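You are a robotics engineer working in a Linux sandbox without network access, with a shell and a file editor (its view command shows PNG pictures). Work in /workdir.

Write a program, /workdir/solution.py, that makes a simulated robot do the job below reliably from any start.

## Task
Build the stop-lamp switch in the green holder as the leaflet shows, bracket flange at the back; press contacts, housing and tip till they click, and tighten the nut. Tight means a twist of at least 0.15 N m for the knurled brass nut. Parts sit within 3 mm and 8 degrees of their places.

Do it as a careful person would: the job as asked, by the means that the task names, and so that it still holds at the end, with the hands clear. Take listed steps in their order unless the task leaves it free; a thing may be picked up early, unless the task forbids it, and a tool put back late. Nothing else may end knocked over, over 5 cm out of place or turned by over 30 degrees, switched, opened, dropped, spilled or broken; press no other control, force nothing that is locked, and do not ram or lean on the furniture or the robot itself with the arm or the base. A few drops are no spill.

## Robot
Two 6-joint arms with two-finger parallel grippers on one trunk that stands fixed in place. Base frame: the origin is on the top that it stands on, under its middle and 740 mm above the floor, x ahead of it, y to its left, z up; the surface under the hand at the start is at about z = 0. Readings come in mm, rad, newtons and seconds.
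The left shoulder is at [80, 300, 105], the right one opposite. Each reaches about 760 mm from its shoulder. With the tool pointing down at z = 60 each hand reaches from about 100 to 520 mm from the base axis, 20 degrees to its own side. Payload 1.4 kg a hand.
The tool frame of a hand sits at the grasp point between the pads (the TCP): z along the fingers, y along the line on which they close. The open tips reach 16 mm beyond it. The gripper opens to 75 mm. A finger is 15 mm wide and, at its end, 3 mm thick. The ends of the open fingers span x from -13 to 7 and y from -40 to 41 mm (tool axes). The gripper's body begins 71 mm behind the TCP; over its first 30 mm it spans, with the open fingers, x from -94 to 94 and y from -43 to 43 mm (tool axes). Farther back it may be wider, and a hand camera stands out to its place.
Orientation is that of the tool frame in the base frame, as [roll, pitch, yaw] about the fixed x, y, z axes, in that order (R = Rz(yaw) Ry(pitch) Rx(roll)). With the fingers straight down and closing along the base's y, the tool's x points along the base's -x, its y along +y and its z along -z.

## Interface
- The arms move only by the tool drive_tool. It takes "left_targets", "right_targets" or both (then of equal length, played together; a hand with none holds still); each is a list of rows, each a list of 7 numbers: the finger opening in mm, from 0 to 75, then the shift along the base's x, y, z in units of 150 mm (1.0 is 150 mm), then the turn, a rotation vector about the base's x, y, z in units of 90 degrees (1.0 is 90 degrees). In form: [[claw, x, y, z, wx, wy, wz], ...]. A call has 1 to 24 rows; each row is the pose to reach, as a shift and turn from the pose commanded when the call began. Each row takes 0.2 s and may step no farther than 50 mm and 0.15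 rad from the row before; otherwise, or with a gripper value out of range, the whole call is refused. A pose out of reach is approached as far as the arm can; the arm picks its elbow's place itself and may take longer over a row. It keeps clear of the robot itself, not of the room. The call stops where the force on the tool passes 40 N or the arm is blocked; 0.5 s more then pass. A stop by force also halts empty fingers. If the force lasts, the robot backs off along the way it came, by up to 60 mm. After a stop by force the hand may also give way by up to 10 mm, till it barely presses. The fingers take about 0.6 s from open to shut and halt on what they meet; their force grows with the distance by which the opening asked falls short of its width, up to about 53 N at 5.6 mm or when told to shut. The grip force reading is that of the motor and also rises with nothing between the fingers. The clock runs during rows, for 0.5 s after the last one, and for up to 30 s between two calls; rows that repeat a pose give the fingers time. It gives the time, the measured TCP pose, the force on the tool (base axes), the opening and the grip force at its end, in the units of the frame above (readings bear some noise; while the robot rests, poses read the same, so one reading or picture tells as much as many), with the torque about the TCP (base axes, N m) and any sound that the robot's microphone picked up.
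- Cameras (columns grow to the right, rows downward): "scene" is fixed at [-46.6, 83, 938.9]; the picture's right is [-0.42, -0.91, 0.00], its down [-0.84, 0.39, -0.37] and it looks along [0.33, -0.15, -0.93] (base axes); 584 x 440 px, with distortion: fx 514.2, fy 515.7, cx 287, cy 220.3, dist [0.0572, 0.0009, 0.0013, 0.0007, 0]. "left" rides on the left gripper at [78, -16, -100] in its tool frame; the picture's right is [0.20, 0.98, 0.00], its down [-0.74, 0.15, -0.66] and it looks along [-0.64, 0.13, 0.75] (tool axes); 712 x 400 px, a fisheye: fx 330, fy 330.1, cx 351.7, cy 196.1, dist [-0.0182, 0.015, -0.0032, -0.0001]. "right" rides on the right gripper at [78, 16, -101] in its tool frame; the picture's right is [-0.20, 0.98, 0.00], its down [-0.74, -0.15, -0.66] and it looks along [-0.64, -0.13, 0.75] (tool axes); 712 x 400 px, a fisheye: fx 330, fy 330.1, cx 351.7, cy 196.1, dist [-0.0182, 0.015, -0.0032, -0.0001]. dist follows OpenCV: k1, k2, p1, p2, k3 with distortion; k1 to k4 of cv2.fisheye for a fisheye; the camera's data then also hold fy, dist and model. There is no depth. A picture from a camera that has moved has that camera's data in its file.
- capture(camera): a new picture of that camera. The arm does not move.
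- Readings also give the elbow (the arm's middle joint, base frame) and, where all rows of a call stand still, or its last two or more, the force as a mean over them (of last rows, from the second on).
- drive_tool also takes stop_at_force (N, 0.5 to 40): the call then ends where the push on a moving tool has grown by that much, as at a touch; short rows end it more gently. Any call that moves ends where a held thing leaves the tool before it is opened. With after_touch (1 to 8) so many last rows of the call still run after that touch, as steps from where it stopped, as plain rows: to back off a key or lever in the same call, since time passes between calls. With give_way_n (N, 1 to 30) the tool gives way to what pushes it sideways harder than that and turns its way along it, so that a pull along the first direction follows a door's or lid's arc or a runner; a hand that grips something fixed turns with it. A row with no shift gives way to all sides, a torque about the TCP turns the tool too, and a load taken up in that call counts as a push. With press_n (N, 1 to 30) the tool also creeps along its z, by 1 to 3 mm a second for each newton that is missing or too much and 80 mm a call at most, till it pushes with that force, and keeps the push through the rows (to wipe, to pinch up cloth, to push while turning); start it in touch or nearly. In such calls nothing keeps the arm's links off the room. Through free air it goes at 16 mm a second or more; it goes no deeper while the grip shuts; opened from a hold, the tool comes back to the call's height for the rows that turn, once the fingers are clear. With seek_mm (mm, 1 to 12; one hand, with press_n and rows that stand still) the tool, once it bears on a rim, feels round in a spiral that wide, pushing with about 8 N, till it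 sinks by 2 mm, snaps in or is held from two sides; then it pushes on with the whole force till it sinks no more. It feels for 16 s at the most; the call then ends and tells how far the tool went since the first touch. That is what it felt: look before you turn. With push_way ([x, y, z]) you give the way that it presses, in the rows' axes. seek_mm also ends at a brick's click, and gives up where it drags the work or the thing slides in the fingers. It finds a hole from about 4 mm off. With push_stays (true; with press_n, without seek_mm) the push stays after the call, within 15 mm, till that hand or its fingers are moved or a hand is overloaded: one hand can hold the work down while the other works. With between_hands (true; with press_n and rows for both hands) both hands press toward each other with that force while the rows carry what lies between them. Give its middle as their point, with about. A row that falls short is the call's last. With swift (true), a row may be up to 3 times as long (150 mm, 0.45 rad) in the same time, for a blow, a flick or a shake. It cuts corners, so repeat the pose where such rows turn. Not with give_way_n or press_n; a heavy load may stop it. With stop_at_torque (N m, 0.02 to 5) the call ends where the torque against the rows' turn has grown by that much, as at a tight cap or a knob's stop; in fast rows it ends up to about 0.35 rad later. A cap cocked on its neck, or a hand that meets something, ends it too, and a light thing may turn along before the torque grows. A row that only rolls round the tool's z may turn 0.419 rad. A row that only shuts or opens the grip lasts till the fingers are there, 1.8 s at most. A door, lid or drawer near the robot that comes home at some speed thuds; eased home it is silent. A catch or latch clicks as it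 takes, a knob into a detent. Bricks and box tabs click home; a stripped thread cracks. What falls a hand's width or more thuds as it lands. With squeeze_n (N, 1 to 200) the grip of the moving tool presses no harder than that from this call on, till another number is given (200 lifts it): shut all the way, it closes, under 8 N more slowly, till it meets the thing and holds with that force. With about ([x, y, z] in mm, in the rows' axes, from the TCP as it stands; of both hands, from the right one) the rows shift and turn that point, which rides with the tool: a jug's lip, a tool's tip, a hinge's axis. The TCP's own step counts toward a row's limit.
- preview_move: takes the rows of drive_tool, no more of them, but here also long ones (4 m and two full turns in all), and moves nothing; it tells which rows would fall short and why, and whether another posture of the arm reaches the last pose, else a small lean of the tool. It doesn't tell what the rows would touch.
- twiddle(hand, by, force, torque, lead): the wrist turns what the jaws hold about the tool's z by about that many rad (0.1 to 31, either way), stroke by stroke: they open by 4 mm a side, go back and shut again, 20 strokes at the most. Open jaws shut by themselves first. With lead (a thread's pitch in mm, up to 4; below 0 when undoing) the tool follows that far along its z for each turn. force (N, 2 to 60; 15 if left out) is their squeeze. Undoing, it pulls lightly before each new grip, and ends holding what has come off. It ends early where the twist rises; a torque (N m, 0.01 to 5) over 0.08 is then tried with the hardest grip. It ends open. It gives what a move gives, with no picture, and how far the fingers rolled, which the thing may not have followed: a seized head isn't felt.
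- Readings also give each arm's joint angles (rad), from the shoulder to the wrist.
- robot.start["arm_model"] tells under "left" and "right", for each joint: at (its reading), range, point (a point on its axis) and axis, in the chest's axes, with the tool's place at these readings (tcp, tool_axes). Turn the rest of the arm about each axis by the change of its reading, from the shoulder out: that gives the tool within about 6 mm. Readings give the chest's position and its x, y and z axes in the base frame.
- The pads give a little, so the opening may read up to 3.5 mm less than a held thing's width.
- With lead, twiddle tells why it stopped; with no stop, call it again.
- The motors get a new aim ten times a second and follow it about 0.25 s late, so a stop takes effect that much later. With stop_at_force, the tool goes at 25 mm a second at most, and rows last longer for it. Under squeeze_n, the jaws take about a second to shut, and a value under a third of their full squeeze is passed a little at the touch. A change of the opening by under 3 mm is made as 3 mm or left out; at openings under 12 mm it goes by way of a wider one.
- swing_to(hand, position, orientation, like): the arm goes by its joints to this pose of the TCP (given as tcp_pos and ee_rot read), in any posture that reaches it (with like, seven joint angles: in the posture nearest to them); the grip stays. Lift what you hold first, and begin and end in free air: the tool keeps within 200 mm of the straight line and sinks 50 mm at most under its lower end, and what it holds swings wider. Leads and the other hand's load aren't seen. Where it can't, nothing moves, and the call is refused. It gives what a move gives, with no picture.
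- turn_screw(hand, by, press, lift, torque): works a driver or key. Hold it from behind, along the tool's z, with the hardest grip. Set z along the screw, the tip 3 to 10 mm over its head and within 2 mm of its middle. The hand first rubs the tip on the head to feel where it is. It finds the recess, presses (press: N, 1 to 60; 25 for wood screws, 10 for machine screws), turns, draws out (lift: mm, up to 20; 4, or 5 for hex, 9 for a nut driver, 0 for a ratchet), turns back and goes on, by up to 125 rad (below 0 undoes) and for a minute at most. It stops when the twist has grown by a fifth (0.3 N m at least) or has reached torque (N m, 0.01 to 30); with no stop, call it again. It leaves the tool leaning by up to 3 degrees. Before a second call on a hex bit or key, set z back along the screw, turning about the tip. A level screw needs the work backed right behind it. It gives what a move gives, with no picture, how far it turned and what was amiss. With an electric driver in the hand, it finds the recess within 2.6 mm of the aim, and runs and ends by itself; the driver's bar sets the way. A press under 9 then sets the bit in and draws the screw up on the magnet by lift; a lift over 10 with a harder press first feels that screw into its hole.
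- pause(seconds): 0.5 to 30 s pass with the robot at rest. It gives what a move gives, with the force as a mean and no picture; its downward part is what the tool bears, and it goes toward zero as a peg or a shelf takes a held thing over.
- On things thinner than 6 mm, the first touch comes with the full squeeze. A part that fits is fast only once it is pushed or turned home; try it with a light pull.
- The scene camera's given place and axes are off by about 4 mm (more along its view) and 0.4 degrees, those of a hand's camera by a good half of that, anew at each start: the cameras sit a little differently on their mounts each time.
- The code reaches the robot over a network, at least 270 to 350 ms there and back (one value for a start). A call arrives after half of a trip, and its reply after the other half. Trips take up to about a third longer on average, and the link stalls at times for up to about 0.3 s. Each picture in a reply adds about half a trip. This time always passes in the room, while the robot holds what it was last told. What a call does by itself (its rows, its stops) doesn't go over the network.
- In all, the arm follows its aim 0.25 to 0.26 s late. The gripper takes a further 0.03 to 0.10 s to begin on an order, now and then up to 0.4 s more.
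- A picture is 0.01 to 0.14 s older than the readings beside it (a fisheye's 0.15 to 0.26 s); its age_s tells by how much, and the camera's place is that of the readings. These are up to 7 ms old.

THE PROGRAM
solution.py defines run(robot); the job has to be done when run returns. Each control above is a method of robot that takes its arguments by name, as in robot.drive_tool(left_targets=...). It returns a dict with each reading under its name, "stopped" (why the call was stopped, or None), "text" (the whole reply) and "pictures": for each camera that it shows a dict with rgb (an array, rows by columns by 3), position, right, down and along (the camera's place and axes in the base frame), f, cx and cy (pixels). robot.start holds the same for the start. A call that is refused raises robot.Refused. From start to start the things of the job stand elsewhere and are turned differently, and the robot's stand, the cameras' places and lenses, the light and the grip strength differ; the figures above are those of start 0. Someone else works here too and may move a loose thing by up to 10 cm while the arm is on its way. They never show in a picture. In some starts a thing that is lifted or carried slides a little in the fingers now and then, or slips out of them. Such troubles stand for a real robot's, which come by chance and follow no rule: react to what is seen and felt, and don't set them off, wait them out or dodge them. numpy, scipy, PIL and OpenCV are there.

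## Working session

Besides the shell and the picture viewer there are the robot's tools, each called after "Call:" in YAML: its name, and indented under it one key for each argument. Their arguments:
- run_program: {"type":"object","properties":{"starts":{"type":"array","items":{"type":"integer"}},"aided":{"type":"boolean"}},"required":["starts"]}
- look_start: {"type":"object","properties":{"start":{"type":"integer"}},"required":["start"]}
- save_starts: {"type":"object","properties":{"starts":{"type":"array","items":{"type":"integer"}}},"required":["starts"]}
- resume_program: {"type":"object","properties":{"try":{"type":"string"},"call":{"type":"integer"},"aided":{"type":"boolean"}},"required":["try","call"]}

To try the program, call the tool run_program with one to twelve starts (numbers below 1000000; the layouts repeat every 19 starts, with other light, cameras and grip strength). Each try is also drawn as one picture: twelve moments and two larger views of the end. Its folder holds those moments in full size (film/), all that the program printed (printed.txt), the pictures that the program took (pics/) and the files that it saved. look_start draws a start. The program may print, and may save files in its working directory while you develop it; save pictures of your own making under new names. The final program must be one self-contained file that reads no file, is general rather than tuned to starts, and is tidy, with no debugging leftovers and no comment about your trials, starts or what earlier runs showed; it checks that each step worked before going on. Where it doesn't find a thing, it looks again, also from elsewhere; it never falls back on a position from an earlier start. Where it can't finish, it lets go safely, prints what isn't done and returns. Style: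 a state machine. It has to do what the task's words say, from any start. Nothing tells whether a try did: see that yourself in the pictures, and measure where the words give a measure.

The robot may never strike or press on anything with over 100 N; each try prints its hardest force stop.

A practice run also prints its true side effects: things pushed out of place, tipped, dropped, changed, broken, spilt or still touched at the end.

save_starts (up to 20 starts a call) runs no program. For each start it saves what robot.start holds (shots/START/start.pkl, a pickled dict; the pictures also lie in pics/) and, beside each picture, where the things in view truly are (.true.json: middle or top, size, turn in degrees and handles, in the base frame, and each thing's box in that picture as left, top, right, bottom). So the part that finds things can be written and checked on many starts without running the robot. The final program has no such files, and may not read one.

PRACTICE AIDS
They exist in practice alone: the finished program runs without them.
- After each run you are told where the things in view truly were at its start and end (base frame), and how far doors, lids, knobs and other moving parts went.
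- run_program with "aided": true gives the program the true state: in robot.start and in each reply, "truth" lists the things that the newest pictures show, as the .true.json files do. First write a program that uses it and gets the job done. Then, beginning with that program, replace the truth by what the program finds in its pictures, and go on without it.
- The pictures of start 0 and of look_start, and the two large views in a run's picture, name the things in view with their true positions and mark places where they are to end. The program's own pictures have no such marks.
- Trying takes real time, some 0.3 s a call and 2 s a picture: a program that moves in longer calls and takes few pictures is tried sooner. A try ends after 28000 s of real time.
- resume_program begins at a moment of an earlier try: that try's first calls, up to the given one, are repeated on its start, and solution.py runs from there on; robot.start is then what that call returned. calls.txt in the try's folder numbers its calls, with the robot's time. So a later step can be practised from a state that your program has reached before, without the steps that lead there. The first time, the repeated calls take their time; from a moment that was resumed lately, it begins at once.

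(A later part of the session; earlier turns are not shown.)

Call:
run_program:
  starts: [106,107,108,109,110,111,112,113,115,116,117,209]

```text
start 106: the program ran to its end; ended at 1575 s after 860 calls; force stops 0; side effects: none; picture: runs/045_start106/film.png
truly, at the start (base frame, mm): white terminal base middle [179.0, -35.0, 14.0], turned -57.0 degrees; steel spring middle [414.0, -33.0, 7.0], turned -129.0 degrees; yellow slider middle [177.0, 38.0, 8.0], turned 74.0 degrees; black plunger middle [376.0, 64.0, 20.0], turned -97.0 degrees; pedal bracket middle [118.0, -135.0, 2.0], turned -79.0 degrees; steel washer middle [263.0, -247.0, 18.0], turned -90.0 degrees; brass contact middle [263.0, 97.0, 20.0], turned -90.0 degrees; blue switch housing middle [346.0, -16.0, 26.0], turned 93.0 degrees; knurled brass nut middle [407.0, -72.0, 5.0], turned 40.0 degrees; red rubber tip middle [354.0, -215.0, 6.0], turned 30.0 degrees; fifth switch plunger middle [405.0, 286.0, 31.0], slid to 0.0 (shut 0.0, open 8.0); white door switch middle [402.0, 287.0, 8.0], turned -20.0 degrees; sixth switch plunger middle [406.0, 225.0, 31.0], slid to 0.0 (shut 0.0, open 8.0); third switch plunger middle [325.0, 286.0, 31.0], slid to 0.0 (shut 0.0, open 8.0); white door switch middle [402.0, 224.0, 8.0], turned 7.0 degrees; white door switch middle [322.0, 287.0, 8.0], turned -20.0 degrees
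truly, at the end (base frame, mm): white terminal base middle [318.0, -80.0, 25.0], turned -91.0 degrees; black plunger middle [318.0, -80.0, 69.0], turned 43.0 degrees; pedal bracket middle [320.0, -80.0, 51.0], turned -95.0 degrees; steel washer middle [319.0, -79.0, 63.0], turned 126.0 degrees; blue switch housing middle [318.0, -80.0, 51.0], turned 89.0 degrees; knurled brass nut middle [318.0, -80.0, 69.0], turned -121.0 degrees; red rubber tip middle [318.0, -80.0, 88.0], turned -30.0 degrees; white door switch middle [242.0, 289.0, 8.0], turned 13.0 degrees; white door switch middle [322.0, 287.0, 8.0], turned -20.0 degrees; white door switch middle [242.0, 224.0, 8.0], turned 1.0 degrees; white door switch middle [322.0, 224.0, 8.0], turned -4.0 degrees; white door switch middle [402.0, 287.0, 8.0], turned -20.0 degrees; white door switch middle [402.0, 224.0, 8.0], turned 7.0 degrees; leaflet middle [557.0, 430.0, 133.0], turned -90.0 degrees; leaflet middle [556.0, -73.0, 133.0], turned -87.0 degrees
truly, parts that move: fifth switch plunger slides from 0 (shut) to 8 (open) mm: 0 at the start, 0 to 0 on the way, 0 at the end; sixth switch plunger slides from 0 (shut) to 8 (open) mm: 0 at the start, 0 to 0 on the way, 0 at the end; third switch plunger slides from 0 (shut) to 8 (open) mm: 0 at the start, 0 to 0 on the way, 0 at the end; first switch plunger slides from 0 (shut) to 8 (open) mm: 0 at the start, 0 to 0 on the way, 0 at the end; second switch plunger slides from 0 (shut) to 8 (open) mm: 0 at the start, 0 to 0 on the way, 0 at the end; fourth switch plunger slides from 0 (shut) to 8 (open) mm: 0 at the start, 0 to 0 on the way, 0 at the end
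nut: tightened with 0.22 N m
The switch is built.

start 107: the program ran to its end; ended at 1558 s after 808 calls; force stops 0; side effects: none; picture: runs/045_start107/film.png
truly, at the start (base frame, mm): white terminal base middle [412.0, -338.0, 14.0], turned -111.0 degrees; steel spring middle [354.0, -29.0, 7.0], turned 130.0 degrees; yellow slider middle [321.0, -331.0, 8.0], turned 30.0 degrees; black plunger middle [231.0, 70.0, 20.0], turned 156.0 degrees; pedal bracket middle [187.0, -355.0, 2.0], turned 166.0 degrees; steel washer middle [266.0, -323.0, 6.0], turned -100.0 degrees; blue switch housing middle [200.0, -88.0, 26.0], turned 157.0 degrees; knurled brass nut middle [368.0, -225.0, 5.0], turned 160.0 degrees; red rubber tip middle [324.0, -67.0, 6.0], turned -127.0 degrees; fifth switch plunger middle [405.0, 186.0, 31.0], slid to 0.0 (shut 0.0, open 8.0); white door switch middle [402.0, 187.0, 8.0], turned -20.0 degrees; leaflet middle [557.0, 330.0, 133.0], turned -90.0 degrees; third switch plunger middle [325.0, 186.0, 31.0], slid to 0.0 (shut 0.0, open 8.0); white door switch middle [322.0, 187.0, 8.0], turned -20.0 degrees; leaflet middle [560.0, -181.0, 133.0], turned -94.0 degrees; sixth switch plunger middle [406.0, 125.0, 31.0], slid to 0.0 (shut 0.0, open 8.0)
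truly, at the end (base frame, mm): white terminal base middle [318.0, -180.0, 25.0], turned 89.0 degrees; black plunger middle [319.0, -180.0, 69.0], turned 43.0 degrees; pedal bracket middle [320.0, -180.0, 51.0], turned -96.0 degrees; steel washer middle [318.0, -180.0, 63.0], turned -123.0 degrees; blue switch housing middle [318.0, -180.0, 51.0], turned 89.0 degrees; knurled brass nut middle [318.0, -180.0, 69.0], turned -105.0 degrees; red rubber tip middle [318.0, -180.0, 88.0], turned 158.0 degrees; first switch plunger middle [246.0, 189.0, 31.0], slid to 0.0 (shut 0.0, open 8.0); white door switch middle [242.0, 189.0, 8.0], turned 13.0 degrees; third switch plunger middle [325.0, 186.0, 31.0], slid to 0.0 (shut 0.0, open 8.0); white door switch middle [322.0, 187.0, 8.0], turned -20.0 degrees; fifth switch plunger middle [405.0, 186.0, 31.0], slid to 0.0 (shut 0.0, open 8.0); second switch plunger middle [246.0, 124.0, 31.0], slid to 0.0 (shut 0.0, open 8.0); white door switch middle [402.0, 187.0, 8.0], turned -20.0 degrees; white door switch middle [242.0, 124.0, 8.0], turned 1.0 degrees; fourth switch plunger middle [326.0, 124.0, 31.0], slid to 0.0 (shut 0.0, open 8.0)
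truly, parts that move: fifth switch plunger slides from 0 (shut) to 8 (open) mm: 0 at the start, 0 to 0 on the way, 0 at the end; third switch plunger slides from 0 (shut) to 8 (open) mm: 0 at the start, 0 to 0 on the way, 0 at the end; sixth switch plunger slides from 0 (shut) to 8 (open) mm: 0 at the start, 0 to 0 on the way, 0 at the end; first switch plunger slides from 0 (shut) to 8 (open) mm: 0 at the start, 0 to 0 on the way, 0 at the end; second switch plunger slides from 0 (shut) to 8 (open) mm: 0 at the start, 0 to 0 on the way, 0 at the end; fourth switch plunger slides from 0 (shut) to 8 (open) mm: 0 at the start, 0 to 0 on the way, 0 at the end
nut: it isn't where it was
nut: tightened with 0.20 N m
The switch is built.

start 108: the program ran to its end; ended at 1400 s after 753 calls; force stops 0; side effects: none; picture: runs/045_start108/film.png
truly, at the start (base frame, mm): white terminal base middle [370.0, 87.0, 14.0], turned 98.0 degrees; steel spring middle [192.0, -129.0, 7.0], turned -74.0 degrees; yellow slider middle [289.0, 144.0, 8.0], turned -20.0 degrees; black plunger middle [300.0, -49.0, 28.0], turned -161.0 degrees; pedal bracket middle [276.0, -321.0, 2.0], turned -143.0 degrees; steel washer middle [266.0, -222.0, 6.0], turned -97.0 degrees; blue switch housing middle [243.0, -92.0, 26.0], turned 59.0 degrees; knurled brass nut middle [155.0, -100.0, 5.0], turned -92.0 degrees; red rubber tip middle [194.0, 48.0, 6.0], turned -149.0 degrees; fifth switch plunger middle [405.0, 286.0, 31.0], slid to 0.0 (shut 0.0, open 8.0); white door switch middle [402.0, 287.0, 8.0], turned -20.0 degrees; sixth switch plunger middle [406.0, 225.0, 31.0], slid to 0.0 (shut 0.0, open 8.0); third switch plunger middle [325.0, 286.0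, 31.0], slid to 0.0 (shut 0.0, open 8.0); white door switch middle [402.0, 224.0, 8.0], turned 7.0 degrees; white door switch middle [322.0, 287.0, 8.0], turned -20.0 degrees; fourth switch plunger middle [326.0, 224.0, 31.0], slid to 0.0 (shut 0.0, open 8.0)
truly, at the end (base frame, mm): white terminal base middle [318.0, -80.0, 25.0], turned 90.0 degrees; black plunger middle [317.0, -80.0, 69.0], turned 103.0 degrees; pedal bracket middle [320.0, -81.0, 51.0], turned -95.0 degrees; steel washer middle [318.0, -80.0, 63.0], turned -40.0 degrees; blue switch housing middle [318.0, -80.0, 51.0], turned -91.0 degrees; knurled brass nut middle [318.0, -80.0, 69.0], turned 79.0 degrees; red rubber tip middle [317.0, -80.0, 88.0], turned 59.0 degrees; first switch plunger middle [246.0, 289.0, 31.0], slid to 0.0 (shut 0.0, open 8.0); white door switch middle [242.0, 289.0, 8.0], turned 13.0 degrees; third switch plunger middle [325.0, 286.0, 31.0], slid to 0.0 (shut 0.0, open 8.0); white door switch middle [322.0, 287.0, 8.0], turned -20.0 degrees; second switch plunger middle [246.0, 224.0, 31.0], slid to 0.0 (shut 0.0, open 8.0); white door switch middle [242.0, 224.0, 8.0], turned 1.0 degrees; fourth switch plunger middle [326.0, 224.0, 31.0], slid to 0.0 (shut 0.0, open 8.0); white door switch middle [322.0, 224.0, 8.0], turned -4.0 degrees; fifth switch plunger middle [405.0, 286.0, 31.0], slid to 0.0 (shut 0.0, open 8.0)
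truly, parts that move: fifth switch plunger slides from 0 (shut) to 8 (open) mm: 0 at the start, 0 to 0 on the way, 0 at the end; sixth switch plunger slides from 0 (shut) to 8 (open) mm: 0 at the start, 0 to 0 on the way, 0 at the end; third switch plunger slides from 0 (shut) to 8 (open) mm: 0 at the start, 0 to 0 on the way, 0 at the end; fourth switch plunger slides from 0 (shut) to 8 (open) mm: 0 at the start, 0 to 0 on the way, 0 at the end; first switch plunger slides from 0 (shut) to 8 (open) mm: 0 at the start, 0 to 0 on the way, 0 at the end; second switch plunger slides from 0 (shut) to 8 (open) mm: 0 at the start, 0 to 0 on the way, 0 at the end
nut: tightened with 0.22 N m
The switch is built.

start 109: the program ran to its end; ended at 1484 s after 830 calls; force stops 0; side effects: none; picture: runs/045_start109/film.png
truly, at the start (base frame, mm): white terminal base middle [196.0, -19.0, 14.0], turned -27.0 degrees; steel spring middle [311.0, -238.0, 7.0], turned -58.0 degrees; yellow slider middle [368.0, -140.0, 8.0], turned -44.0 degrees; black plunger middle [222.0, -242.0, 20.0], turned 126.0 degrees; pedal bracket middle [266.0, -135.0, 4.0], turned 51.0 degrees; steel washer middle [270.0, -228.0, 6.0], turned -96.0 degrees; blue switch housing middle [365.0, -252.0, 26.0], turned 124.0 degrees; knurled brass nut middle [386.0, 9.0, 5.0], turned 6.0 degrees; red rubber tip middle [332.0, -170.0, 6.0], turned 63.0 degrees; fifth switch plunger middle [405.0, 286.0, 31.0], slid to 0.0 (shut 0.0, open 8.0); white door switch middle [402.0, 287.0, 8.0], turned -20.0 degrees; sixth switch plunger middle [406.0, 225.0, 31.0], slid to 0.0 (shut 0.0, open 8.0); third switch plunger middle [325.0, 286.0, 31.0], slid to 0.0 (shut 0.0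, open 8.0); white door switch middle [402.0, 224.0, 8.0], turned 7.0 degrees; white door switch middle [322.0, 287.0, 8.0], turned -20.0 degrees; fourth switch plunger middle [326.0, 224.0, 31.0], slid to 0.0 (shut 0.0, open 8.0)
truly, at the end (base frame, mm): white terminal base middle [318.0, -80.0, 25.0], turned -91.0 degrees; black plunger middle [318.0, -80.0, 69.0], turned 110.0 degrees; pedal bracket middle [320.0, -80.0, 51.0], turned -95.0 degrees; steel washer middle [318.0, -80.0, 63.0], turned 126.0 degrees; blue switch housing middle [318.0, -80.0, 51.0], turned -91.0 degrees; knurled brass nut middle [318.0, -80.0, 69.0], turned 115.0 degrees; red rubber tip middle [319.0, -80.0, 88.0], turned 49.0 degrees; white door switch middle [242.0, 289.0, 8.0], turned 13.0 degrees; white door switch middle [322.0, 287.0, 8.0], turned -20.0 degrees; white door switch middle [242.0, 224.0, 8.0], turned 1.0 degrees; white door switch middle [322.0, 224.0, 8.0], turned -4.0 degrees; white door switch middle [402.0, 287.0, 8.0], turned -20.0 degrees; white door switch middle [402.0, 224.0, 8.0], turned 7.0 degrees; leaflet middle [557.0, 430.0, 133.0], turned -90.0 degrees; leaflet middle [565.0, -89.0, 133.0], turned -85.0 degrees
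truly, parts that move: fifth switch plunger slides from 0 (shut) to 8 (open) mm: 0 at the start, 0 to 0 on the way, 0 at the end; sixth switch plunger slides from 0 (shut) to 8 (open) mm: 0 at the start, 0 to 0 on the way, 0 at the end; third switch plunger slides from 0 (shut) to 8 (open) mm: 0 at the start, 0 to 0 on the way, 0 at the end; fourth switch plunger slides from 0 (shut) to 8 (open) mm: 0 at the start, 0 to 0 on the way, 0 at the end; first switch plunger slides from 0 (shut) to 8 (open) mm: 0 at the start, 0 to 0 on the way, 0 at the end; second switch plunger slides from 0 (shut) to 8 (open) mm: 0 at the start, 0 to 0 on the way, 0 at the end
bracket: stopped in row 3 (right hand): the held thing left the tool; the commanded pose is now the measured one
nut: tightened with 0.24 N m
The switch is built.

start 110: the program ran to its end; ended at 1506 s after 838 calls; force stops 0; side effects: none; picture: runs/045_start110/film.png
truly, at the start (base frame, mm): white terminal base middle [322.0, 72.0, 14.0], turned 134.0 degrees; steel spring middle [281.0, -27.0, 7.0], turned 176.0 degrees; yellow slider middle [276.0, -119.0, 8.0], turned 22.0 degrees; black plunger middle [188.0, -45.0, 20.0], turned -148.0 degrees; pedal bracket middle [250.0, -350.0, 2.0], turned -81.0 degrees; steel washer middle [255.0, -215.0, 6.0], turned -98.0 degrees; brass contact middle [263.0, 97.0, 20.0], turned -90.0 degrees; brass contact middle [263.0, 59.0, 20.0], turned -90.0 degrees; blue switch housing middle [361.0, -6.0, 26.0], turned -106.0 degrees; knurled brass nut middle [322.0, -384.0, 5.0], turned -147.0 degrees; red rubber tip middle [177.0, -168.0, 6.0], turned -14.0 degrees; fifth switch plunger middle [405.0, 286.0, 31.0], slid to 0.0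 (shut 0.0, open 8.0); white door switch middle [402.0, 287.0, 8.0], turned -20.0 degrees; sixth switch plunger middle [406.0, 225.0, 31.0], slid to 0.0 (shut 0.0, open 8.0); third switch plunger middle [325.0, 286.0, 31.0], slid to 0.0 (shut 0.0, open 8.0); white door switch middle [402.0, 224.0, 8.0], turned 7.0 degrees
truly, at the end (base frame, mm): white terminal base middle [318.0, -80.0, 25.0], turned -89.0 degrees; black plunger middle [319.0, -80.0, 69.0], turned 158.0 degrees; pedal bracket middle [320.0, -80.0, 51.0], turned -93.0 degrees; steel washer middle [318.0, -80.0, 63.0], turned -123.0 degrees; blue switch housing middle [318.0, -80.0, 51.0], turned 91.0 degrees; knurled brass nut middle [318.0, -80.0, 69.0], turned 90.0 degrees; red rubber tip middle [319.0, -80.0, 88.0], turned -151.0 degrees; first switch plunger middle [246.0, 289.0, 31.0], slid to 0.0 (shut 0.0, open 8.0); white door switch middle [242.0, 289.0, 8.0], turned 13.0 degrees; third switch plunger middle [325.0, 286.0, 31.0], slid to 0.0 (shut 0.0, open 8.0); white door switch middle [322.0, 287.0, 8.0], turned -20.0 degrees; second switch plunger middle [246.0, 224.0, 31.0], slid to 0.0 (shut 0.0, open 8.0); white door switch middle [242.0, 224.0, 8.0], turned 1.0 degrees; fourth switch plunger middle [326.0, 224.0, 31.0], slid to 0.0 (shut 0.0, open 8.0); fifth switch plunger middle [405.0, 286.0, 31.0], slid to 0.0 (shut 0.0, open 8.0); white door switch middle [322.0, 224.0, 8.0], turned -4.0 degrees
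truly, parts that move: fifth switch plunger slides from 0 (shut) to 8 (open) mm: 0 at the start, 0 to 0 on the way, 0 at the end; sixth switch plunger slides from 0 (shut) to 8 (open) mm: 0 at the start, 0 to 0 on the way, 0 at the end; third switch plunger slides from 0 (shut) to 8 (open) mm: 0 at the start, 0 to 0 on the way, 0 at the end; first switch plunger slides from 0 (shut) to 8 (open) mm: 0 at the start, 0 to 0 on the way, 0 at the end; second switch plunger slides from 0 (shut) to 8 (open) mm: 0 at the start, 0 to 0 on the way, 0 at the end; fourth switch plunger slides from 0 (shut) to 8 (open) mm: 0 at the start, 0 to 0 on the way, 0 at the end
washer: the fingers didn't close on it as planned
nut: tightened with 0.22 N m
The switch is built.

start 111: the program ran to its end; ended at 1434 s after 791 calls; force stops 0; side effects: none; picture: runs/045_start111/film.png
truly, at the start (base frame, mm): white terminal base middle [215.0, -68.0, 14.0], turned -143.0 degrees; steel spring middle [375.0, -129.0, 7.0], turned -10.0 degrees; yellow slider middle [367.0, 161.0, 8.0], turned -39.0 degrees; black plunger middle [182.0, -196.0, 20.0], turned 174.0 degrees; pedal bracket middle [156.0, -122.0, 2.0], turned 18.0 degrees; steel washer middle [263.0, -247.0, 18.0], turned -90.0 degrees; brass contact middle [263.0, 97.0, 20.0], turned -90.0 degrees; brass contact middle [263.0, 59.0, 20.0], turned -90.0 degrees; blue switch housing middle [360.0, -338.0, 26.0], turned -64.0 degrees; knurled brass nut middle [333.0, -165.0, 5.0], turned -83.0 degrees; red rubber tip middle [346.0, -231.0, 6.0], turned -48.0 degrees; fifth switch plunger middle [405.0, 286.0, 31.0], slid to 0.0 (shut 0.0, open 8.0); white door switch middle [402.0, 287.0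, 8.0], turned -20.0 degrees; sixth switch plunger middle [406.0, 225.0, 31.0], slid to 0.0 (shut 0.0, open 8.0); third switch plunger middle [325.0, 286.0, 31.0], slid to 0.0 (shut 0.0, open 8.0); white door switch middle [402.0, 224.0, 8.0], turned 7.0 degrees
truly, at the end (base frame, mm): white terminal base middle [318.0, -80.0, 25.0], turned 89.0 degrees; black plunger middle [318.0, -79.0, 69.0], turned 165.0 degrees; pedal bracket middle [320.0, -80.0, 51.0], turned -94.0 degrees; steel washer middle [317.0, -80.0, 63.0], turned -114.0 degrees; blue switch housing middle [318.0, -80.0, 51.0], turned -91.0 degrees; knurled brass nut middle [318.0, -80.0, 69.0], turned -174.0 degrees; red rubber tip middle [318.0, -79.0, 88.0], turned -109.0 degrees; first switch plunger middle [246.0, 289.0, 31.0], slid to 0.0 (shut 0.0, open 8.0); white door switch middle [242.0, 289.0, 8.0], turned 13.0 degrees; third switch plunger middle [325.0, 286.0, 31.0], slid to 0.0 (shut 0.0, open 8.0); white door switch middle [322.0, 287.0, 8.0], turned -20.0 degrees; second switch plunger middle [246.0, 224.0, 31.0], slid to 0.0 (shut 0.0, open 8.0); white door switch middle [242.0, 224.0, 8.0], turned 1.0 degrees; fourth switch plunger middle [326.0, 224.0, 31.0], slid to 0.0 (shut 0.0, open 8.0); white door switch middle [322.0, 224.0, 8.0], turned -4.0 degrees; fifth switch plunger middle [405.0, 286.0, 31.0], slid to 0.0 (shut 0.0, open 8.0)
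truly, parts that move: fifth switch plunger slides from 0 (shut) to 8 (open) mm: 0 at the start, 0 to 0 on the way, 0 at the end; sixth switch plunger slides from 0 (shut) to 8 (open) mm: 0 at the start, 0 to 0 on the way, 0 at the end; third switch plunger slides from 0 (shut) to 8 (open) mm: 0 at the start, 0 to 0 on the way, 0 at the end; first switch plunger slides from 0 (shut) to 8 (open) mm: 0 at the start, 0 to 0 on the way, 0 at the end; second switch plunger slides from 0 (shut) to 8 (open) mm: 0 at the start, 0 to 0 on the way, 0 at the end; fourth switch plunger slides from 0 (shut) to 8 (open) mm: 0 at the start, 0 to 0 on the way, 0 at the end
nut: tightened with 0.22 N m
The switch is built.

start 112: the program ran to its end; ended at 1579 s after 896 calls; force stops 0; side effects: none; picture: runs/045_start112/film.png
truly, at the start (base frame, mm): white terminal base middle [74.0, 91.0, 14.0], turned -136.0 degrees; yellow slider middle [325.0, 88.0, 8.0], turned 29.0 degrees; black plunger middle [254.0, 107.0, 20.0], turned -179.0 degrees; pedal bracket middle [103.0, -116.0, 2.0], turned -126.0 degrees; steel washer middle [210.0, -213.0, 6.0], turned -81.0 degrees; blue switch housing middle [302.0, -8.0, 26.0], turned -17.0 degrees; knurled brass nut middle [252.0, -348.0, 5.0], turned 17.0 degrees; red rubber tip middle [316.0, -138.0, 6.0], turned 86.0 degrees; fifth switch plunger middle [355.0, 286.0, 31.0], slid to 0.0 (shut 0.0, open 8.0); white door switch middle [352.0, 287.0, 8.0], turned -20.0 degrees; sixth switch plunger middle [356.0, 225.0, 31.0], slid to 0.0 (shut 0.0, open 8.0); white door switch middle [352.0, 224.0, 8.0], turned 7.0 degrees; third switch plunger middle [275.0, 286.0, 31.0], slid to 0.0 (shut 0.0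, open 8.0); white door switch middle [272.0, 287.0, 8.0], turned -20.0 degrees; leaflet middle [507.0, 430.0, 133.0], turned -90.0 degrees; fourth switch plunger middle [276.0, 224.0, 31.0], slid to 0.0 (shut 0.0, open 8.0)
truly, at the end (base frame, mm): white terminal base middle [268.0, -80.0, 25.0], turned 90.0 degrees; black plunger middle [269.0, -80.0, 69.0], turned -48.0 degrees; pedal bracket middle [270.0, -80.0, 51.0], turned -91.0 degrees; steel washer middle [268.0, -80.0, 63.0], turned -102.0 degrees; blue switch housing middle [268.0, -80.0, 51.0], turned 90.0 degrees; knurled brass nut middle [268.0, -80.0, 69.0], turned -123.0 degrees; red rubber tip middle [269.0, -80.0, 88.0], turned 88.0 degrees; white door switch middle [272.0, 287.0, 8.0], turned -20.0 degrees; white door switch middle [192.0, 289.0, 8.0], turned 13.0 degrees; white door switch middle [352.0, 287.0, 8.0], turned -20.0 degrees; white door switch middle [272.0, 224.0, 8.0], turned -4.0 degrees; white door switch middle [192.0, 224.0, 8.0], turned 1.0 degrees; white door switch middle [352.0, 224.0, 8.0], turned 7.0 degrees; leaflet middle [507.0, 430.0, 133.0], turned -90.0 degrees; leaflet middle [506.0, -37.0, 133.0], turned -94.0 degrees
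truly, parts that move: fifth switch plunger slides from 0 (shut) to 8 (open) mm: 0 at the start, 0 to 0 on the way, 0 at the end; sixth switch plunger slides from 0 (shut) to 8 (open) mm: 0 at the start, 0 to 0 on the way, 0 at the end; third switch plunger slides from 0 (shut) to 8 (open) mm: 0 at the start, 0 to 0 on the way, 0 at the end; fourth switch plunger slides from 0 (shut) to 8 (open) mm: 0 at the start, 0 to 0 on the way, 0 at the end; first switch plunger slides from 0 (shut) to 8 (open) mm: 0 at the start, 0 to 0 on the way, 0 at the end; second switch plunger slides from 0 (shut) to 8 (open) mm: 0 at the start, 0 to 0 on the way, 0 at the end
slider: it jams at the entry
bracket: stopped in row 6 (right hand): the held thing left the tool; the commanded pose is now the measured one
bracket: it has left the fingers
nut: tightened with 0.23 N m
The switch is built.

start 113: the program ran to its end; ended at 1418 s after 818 calls; force stops 0; side effects: none; picture: runs/045_start113/film.png
truly, at the start (base frame, mm): white terminal base middle [181.0, 17.0, 14.0], turned 120.0 degrees; steel spring middle [328.0, 25.0, 7.0], turned -5.0 degrees; yellow slider middle [215.0, -53.0, 8.0], turned 30.0 degrees; black plunger middle [420.0, -226.0, 20.0], turned 122.0 degrees; pedal bracket middle [100.0, -88.0, 2.0], turned 9.0 degrees; steel washer middle [263.0, -247.0, 18.0], turned -90.0 degrees; brass contact middle [263.0, 97.0, 20.0], turned -90.0 degrees; blue switch housing middle [337.0, -345.0, 26.0], turned 56.0 degrees; knurled brass nut middle [358.0, -218.0, 5.0], turned 10.0 degrees; red rubber tip middle [343.0, 73.0, 6.0], turned -78.0 degrees; fifth switch plunger middle [405.0, 286.0, 31.0], slid to 0.0 (shut 0.0,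 open 8.0); white door switch middle [402.0, 287.0, 8.0], turned -20.0 degrees; sixth switch plunger middle [406.0, 225.0, 31.0], slid to 0.0 (shut 0.0, open 8.0); third switch plunger middle [325.0, 286.0, 31.0], slid to 0.0 (shut 0.0, open 8.0); white door switch middle [402.0, 224.0, 8.0], turned 7.0 degrees; white door switch middle [322.0, 287.0, 8.0], turned -20.0 degrees
truly, at the end (base frame, mm): white terminal base middle [318.0, -80.0, 25.0], turned 89.0 degrees; black plunger middle [319.0, -80.0, 69.0], turned 132.0 degrees; pedal bracket middle [321.0, -80.0, 51.0], turned -95.0 degrees; steel washer middle [318.0, -80.0, 63.0], turned 46.0 degrees; blue switch housing middle [318.0, -80.0, 51.0], turned 89.0 degrees; knurled brass nut middle [318.0, -80.0, 69.0], turned -84.0 degrees; red rubber tip middle [319.0, -80.0, 88.0], turned -107.0 degrees; first switch plunger middle [246.0, 289.0, 31.0], slid to 0.0 (shut 0.0, open 8.0); white door switch middle [242.0, 289.0, 8.0], turned 13.0 degrees; third switch plunger middle [325.0, 286.0, 31.0], slid to 0.0 (shut 0.0, open 8.0); white door switch middle [322.0, 287.0, 8.0], turned -20.0 degrees; second switch plunger middle [246.0, 224.0, 31.0], slid to 0.0 (shut 0.0, open 8.0); white door switch middle [242.0, 224.0, 8.0], turned 1.0 degrees; fourth switch plunger middle [326.0, 224.0, 31.0], slid to 0.0 (shut 0.0, open 8.0); white door switch middle [322.0, 224.0, 8.0], turned -4.0 degrees; fifth switch plunger middle [405.0, 286.0, 31.0], slid to 0.0 (shut 0.0, open 8.0)
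truly, parts that move: fifth switch plunger slides from 0 (shut) to 8 (open) mm: 0 at the start, 0 to 0 on the way, 0 at the end; sixth switch plunger slides from 0 (shut) to 8 (open) mm: 0 at the start, 0 to 0 on the way, 0 at the end; third switch plunger slides from 0 (shut) to 8 (open) mm: 0 at the start, 0 to 0 on the way, 0 at the end; first switch plunger slides from 0 (shut) to 8 (open) mm: 0 at the start, 0 to 0 on the way, 0 at the end; second switch plunger slides from 0 (shut) to 8 (open) mm: 0 at the start, 0 to 0 on the way, 0 at the end; fourth switch plunger slides from 0 (shut) to 8 (open) mm: 0 at the start, 0 to 0 on the way, 0 at the end
nut: tightened with 0.20 N m
The switch is built.

start 115: the program ran to its end; ended at 1652 s after 835 calls; force stops 0; side effects: none; picture: runs/045_start115/film.png
truly, at the start (base frame, mm): white terminal base middle [363.0, -43.0, 14.0], turned 69.0 degrees; steel spring middle [358.0, 44.0, 7.0], turned 178.0 degrees; yellow slider middle [410.0, 160.0, 8.0], turned -40.0 degrees; black plunger middle [309.0, -36.0, 28.0], turned -43.0 degrees; pedal bracket middle [106.0, -115.0, 2.0], turned 40.0 degrees; steel washer middle [270.0, -228.0, 6.0], turned -99.0 degrees; brass contact middle [263.0, 97.0, 20.0], turned -90.0 degrees; blue switch housing middle [247.0, -88.0, 26.0], turned -145.0 degrees; knurled brass nut middle [326.0, -176.0, 5.0], turned 153.0 degrees; red rubber tip middle [317.0, -325.0, 6.0], turned 109.0 degrees; fifth switch plunger middle [405.0, 286.0, 31.0], slid to 0.0 (shut 0.0, open 8.0); white door switch middle [402.0, 287.0, 8.0], turned -20.0 degrees; sixth switch plunger middle [406.0, 225.0, 31.0], slid to 0.0 (shut 0.0, open 8.0); third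 switch plunger middle [325.0, 286.0, 31.0], slid to 0.0 (shut 0.0, open 8.0); white door switch middle [402.0, 224.0, 8.0], turned 7.0 degrees; white door switch middle [322.0, 287.0, 8.0], turned -20.0 degrees
truly, at the end (base frame, mm): white terminal base middle [318.0, -80.0, 25.0], turned 88.0 degrees; black plunger middle [318.0, -80.0, 69.0], turned -71.0 degrees; pedal bracket middle [320.0, -80.0, 51.0], turned -93.0 degrees; steel washer middle [318.0, -80.0, 63.0], turned 111.0 degrees; blue switch housing middle [318.0, -80.0, 51.0], turned -92.0 degrees; knurled brass nut middle [318.0, -80.0, 69.0], turned -46.0 degrees; red rubber tip middle [318.0, -80.0, 88.0], turned 51.0 degrees; first switch plunger middle [246.0, 289.0, 31.0], slid to 0.0 (shut 0.0, open 8.0); white door switch middle [242.0, 289.0, 8.0], turned 13.0 degrees; third switch plunger middle [325.0, 286.0, 31.0], slid to 0.0 (shut 0.0, open 8.0); white door switch middle [322.0, 287.0, 8.0], turned -20.0 degrees; second switch plunger middle [246.0, 224.0, 31.0], slid to 0.0 (shut 0.0, open 8.0); white door switch middle [242.0, 224.0, 8.0], turned 1.0 degrees; fourth switch plunger middle [326.0, 224.0, 31.0], slid to 0.0 (shut 0.0, open 8.0); white door switch middle [322.0, 224.0, 8.0], turned -4.0 degrees; fifth switch plunger middle [405.0, 286.0, 31.0], slid to 0.0 (shut 0.0, open 8.0)
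truly, parts that move: fifth switch plunger slides from 0 (shut) to 8 (open) mm: 0 at the start, 0 to 0 on the way, 0 at the end; sixth switch plunger slides from 0 (shut) to 8 (open) mm: 0 at the start, 0 to 0 on the way, 0 at the end; third switch plunger slides from 0 (shut) to 8 (open) mm: 0 at the start, 0 to 0 on the way, 0 at the end; first switch plunger slides from 0 (shut) to 8 (open) mm: 0 at the start, 0 to 0 on the way, 0 at the end; second switch plunger slides from 0 (shut) to 8 (open) mm: 0 at the start, 0 to 0 on the way, 0 at the end; fourth switch plunger slides from 0 (shut) to 8 (open) mm: 0 at the start, 0 to 0 on the way, 0 at the end
washer: stopped in row 9 (right hand): the held thing left the tool; the commanded pose is now the measured one
nut: stopped in row 5 (right hand): the held thing left the tool; the commanded pose is now the measured one
nut: tightened with 0.22 N m
The switch is built.

start 116: the program ran to its end; ended at 1496 s after 840 calls; force stops 0; side effects: none; picture: runs/045_start116/film.png
truly, at the start (base frame, mm): white terminal base middle [392.0, -111.0, 14.0], turned 80.0 degrees; steel spring middle [425.0, 156.0, 7.0], turned 83.0 degrees; yellow slider middle [355.0, -7.0, 8.0], turned -172.0 degrees; black plunger middle [351.0, 110.0, 20.0], turned -56.0 degrees; pedal bracket middle [211.0, -85.0, 2.0], turned 139.0 degrees; steel washer middle [267.0, -226.0, 6.0], turned -91.0 degrees; brass contact middle [263.0, 97.0, 20.0], turned -90.0 degrees; blue switch housing middle [260.0, -80.0, 26.0], turned 94.0 degrees; knurled brass nut middle [333.0, -313.0, 5.0], turned 168.0 degrees; red rubber tip middle [154.0, -129.0, 6.0], turned -37.0 degrees; fifth switch plunger middle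 [405.0, 286.0, 31.0], slid to 0.0 (shut 0.0, open 8.0); white door switch middle [402.0, 287.0, 8.0], turned -20.0 degrees; sixth switch plunger middle [406.0, 225.0, 31.0], slid to 0.0 (shut 0.0, open 8.0); third switch plunger middle [325.0, 286.0, 31.0], slid to 0.0 (shut 0.0, open 8.0); white door switch middle [402.0, 224.0, 8.0], turned 7.0 degrees; white door switch middle [322.0, 287.0, 8.0], turned -20.0 degrees
truly, at the end (base frame, mm): white terminal base middle [318.0, -80.0, 25.0], turned 91.0 degrees; black plunger middle [318.0, -80.0, 69.0], turned -73.0 degrees; pedal bracket middle [320.0, -80.0, 51.0], turned -92.0 degrees; steel washer middle [318.0, -80.0, 63.0], turned 80.0 degrees; blue switch housing middle [318.0, -80.0, 51.0], turned 91.0 degrees; knurled brass nut middle [318.0, -80.0, 69.0], turned 113.0 degrees; red rubber tip middle [318.0, -80.0, 88.0], turned 160.0 degrees; first switch plunger middle [246.0, 289.0, 31.0], slid to 0.0 (shut 0.0, open 8.0); white door switch middle [242.0, 289.0, 8.0], turned 13.0 degrees; third switch plunger middle [325.0, 286.0, 31.0], slid to 0.0 (shut 0.0, open 8.0); white door switch middle [322.0, 287.0, 8.0], turned -20.0 degrees; second switch plunger middle [246.0, 224.0, 31.0], slid to 0.0 (shut 0.0, open 8.0); white door switch middle [242.0, 224.0, 8.0], turned 1.0 degrees; white door switch middle [322.0, 224.0, 8.0], turned -4.0 degrees; fifth switch plunger middle [405.0, 286.0, 31.0], slid to 0.0 (shut 0.0, open 8.0); white door switch middle [402.0, 287.0, 8.0], turned -20.0 degrees
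truly, parts that move: fifth switch plunger slides from 0 (shut) to 8 (open) mm: 0 at the start, 0 to 0 on the way, 0 at the end; sixth switch plunger slides from 0 (shut) to 8 (open) mm: 0 at the start, 0 to 0 on the way, 0 at the end; third switch plunger slides from 0 (shut) to 8 (open) mm: 0 at the start, 0 to 0 on the way, 0 at the end; first switch plunger slides from 0 (shut) to 8 (open) mm: 0 at the start, 0 to 0 on the way, 0 at the end; second switch plunger slides from 0 (shut) to 8 (open) mm: 0 at the start, 0 to 0 on the way, 0 at the end; fourth switch plunger slides from 0 (shut) to 8 (open) mm: 0 at the start, 0 to 0 on the way, 0 at the end
nut: tightened with 0.23 N m
The switch is built.

start 117: the program ran to its end; ended at 1597 s after 865 calls; force stops 0; side effects: none; picture: runs/045_start117/film.png
truly, at the start (base frame, mm): white terminal base middle [186.0, -186.0, 14.0], turned -16.0 degrees; steel spring middle [255.0, -49.0, 7.0], turned -43.0 degrees; yellow slider middle [213.0, 143.0, 8.0], turned 58.0 degrees; black plunger middle [409.0, -145.0, 20.0], turned -74.0 degrees; pedal bracket middle [321.0, 13.0, 2.0], turned -171.0 degrees; steel washer middle [261.0, -227.0, 6.0], turned -88.0 degrees; brass contact middle [263.0, 97.0, 20.0], turned -90.0 degrees; blue switch housing middle [390.0, 104.0, 26.0], turned -85.0 degrees; knurled brass nut middle [314.0, -338.0, 5.0], turned 99.0 degrees; red rubber tip middle [334.0, 101.0, 6.0], turned 12.0 degrees; fifth switch plunger middle [405.0, 286.0, 31.0], slid to 0.0 (shut 0.0, open 8.0); white door switch middle [402.0, 287.0, 8.0], turned -20.0 degrees; sixth switch plunger middle [406.0, 225.0, 31.0], slid to 0.0 (shut 0.0, open 8.0); third switch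 plunger middle [325.0, 286.0, 31.0], slid to 0.0 (shut 0.0, open 8.0); white door switch middle [402.0, 224.0, 8.0], turned 7.0 degrees; white door switch middle [322.0, 287.0, 8.0], turned -20.0 degrees
truly, at the end (base frame, mm): white terminal base middle [318.0, -80.0, 25.0], turned -90.0 degrees; black plunger middle [319.0, -80.0, 69.0], turned -99.0 degrees; pedal bracket middle [320.0, -80.0, 51.0], turned -94.0 degrees; steel washer middle [319.0, -80.0, 63.0], turned -65.0 degrees; blue switch housing middle [318.0, -80.0, 51.0], turned -90.0 degrees; knurled brass nut middle [318.0, -80.0, 69.0], turned 30.0 degrees; red rubber tip middle [319.0, -80.0, 88.0], turned 134.0 degrees; white door switch middle [242.0, 289.0, 8.0], turned 13.0 degrees; white door switch middle [322.0, 287.0, 8.0], turned -20.0 degrees; second switch plunger middle [246.0, 224.0, 31.0], slid to 0.0 (shut 0.0, open 8.0); white door switch middle [242.0, 224.0, 8.0], turned 1.0 degrees; white door switch middle [322.0, 224.0, 8.0], turned -4.0 degrees; white door switch middle [402.0, 287.0, 8.0], turned -20.0 degrees; white door switch middle [402.0, 224.0, 8.0], turned 7.0 degrees; leaflet middle [557.0, 430.0, 133.0], turned -90.0 degrees; leaflet middle [563.0, -143.0, 133.0], turned -80.0 degrees
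truly, parts that move: fifth switch plunger slides from 0 (shut) to 8 (open) mm: 0 at the start, 0 to 0 on the way, 0 at the end; sixth switch plunger slides from 0 (shut) to 8 (open) mm: 0 at the start, 0 to 0 on the way, 0 at the end; third switch plunger slides from 0 (shut) to 8 (open) mm: 0 at the start, 0 to 0 on the way, 0 at the end; first switch plunger slides from 0 (shut) to 8 (open) mm: 0 at the start, 0 to 0 on the way, 0 at the end; second switch plunger slides from 0 (shut) to 8 (open) mm: 0 at the start, 0 to 0 on the way, 0 at the end; fourth switch plunger slides from 0 (shut) to 8 (open) mm: 0 at the start, 0 to 0 on the way, 0 at the end
base: it isn't where it was
housing: it isn't where it was
nut: tightened with 0.22 N m
The switch is built.

start 209: the program ran to its end; ended at 1606 s after 885 calls; force stops 0; side effects: none; picture: runs/045_start209/film.png
truly, at the start (base frame, mm): white terminal base middle [326.0, 42.0, 14.0], turned -48.0 degrees; steel spring middle [312.0, -24.0, 7.0], turned 172.0 degrees; yellow slider middle [349.0, -142.0, 8.0], turned -131.0 degrees; black plunger middle [297.0, -14.0, 20.0], turned -107.0 degrees; pedal bracket middle [216.0, -108.0, 2.0], turned 18.0 degrees; steel washer middle [265.0, -223.0, 6.0], turned -98.0 degrees; blue switch housing middle [300.0, -320.0, 26.0], turned 179.0 degrees; knurled brass nut middle [157.0, -307.0, 5.0], turned -72.0 degrees; red rubber tip middle [428.0, -273.0, 6.0], turned 157.0 degrees; fifth switch plunger middle [405.0, 286.0, 31.0], slid to 0.0 (shut 0.0, open 8.0); white door switch middle [402.0, 287.0, 8.0], turned -20.0 degrees; sixth switch plunger middle [406.0, 225.0, 31.0], slid to 0.0 (shut 0.0, open 8.0); third switch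 plunger middle [325.0, 286.0, 31.0], slid to 0.0 (shut 0.0, open 8.0); white door switch middle [402.0, 224.0, 8.0], turned 7.0 degrees; white door switch middle [322.0, 287.0, 8.0], turned -20.0 degrees; fourth switch plunger middle [326.0, 224.0, 31.0], slid to 0.0 (shut 0.0, open 8.0)
truly, at the end (base frame, mm): white terminal base middle [318.0, -80.0, 25.0], turned 89.0 degrees; black plunger middle [318.0, -80.0, 69.0], turned 160.0 degrees; pedal bracket middle [320.0, -80.0, 51.0], turned -95.0 degrees; steel washer middle [318.0, -80.0, 63.0], turned -106.0 degrees; blue switch housing middle [318.0, -80.0, 51.0], turned -91.0 degrees; knurled brass nut middle [318.0, -80.0, 69.0], turned -133.0 degrees; red rubber tip middle [318.0, -80.0, 88.0], turned 22.0 degrees; first switch plunger middle [246.0, 289.0, 31.0], slid to 0.0 (shut 0.0, open 8.0); white door switch middle [242.0, 289.0, 8.0], turned 13.0 degrees; third switch plunger middle [325.0, 286.0, 31.0], slid to 0.0 (shut 0.0, open 8.0); white door switch middle [322.0, 287.0, 8.0], turned -20.0 degrees; second switch plunger middle [246.0, 224.0, 31.0], slid to 0.0 (shut 0.0, open 8.0); white door switch middle [242.0, 224.0, 8.0], turned 1.0 degrees; fourth switch plunger middle [326.0, 224.0, 31.0], slid to 0.0 (shut 0.0, open 8.0); white door switch middle [322.0, 224.0, 8.0], turned -4.0 degrees; fifth switch plunger middle [405.0, 286.0, 31.0], slid to 0.0 (shut 0.0, open 8.0)
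truly, parts that move: fifth switch plunger slides from 0 (shut) to 8 (open) mm: 0 at the start, 0 to 0 on the way, 0 at the end; sixth switch plunger slides from 0 (shut) to 8 (open) mm: 0 at the start, 0 to 0 on the way, 0 at the end; third switch plunger slides from 0 (shut) to 8 (open) mm: 0 at the start, 0 to 0 on the way, 0 at the end; fourth switch plunger slides from 0 (shut) to 8 (open) mm: 0 at the start, 0 to 0 on the way, 0 at the end; first switch plunger slides from 0 (shut) to 8 (open) mm: 0 at the start, 0 to 0 on the way, 0 at the end; second switch plunger slides from 0 (shut) to 8 (open) mm: 0 at the start, 0 to 0 on the way, 0 at the end
nut: tightened with 0.22 N m
The switch is built.
```

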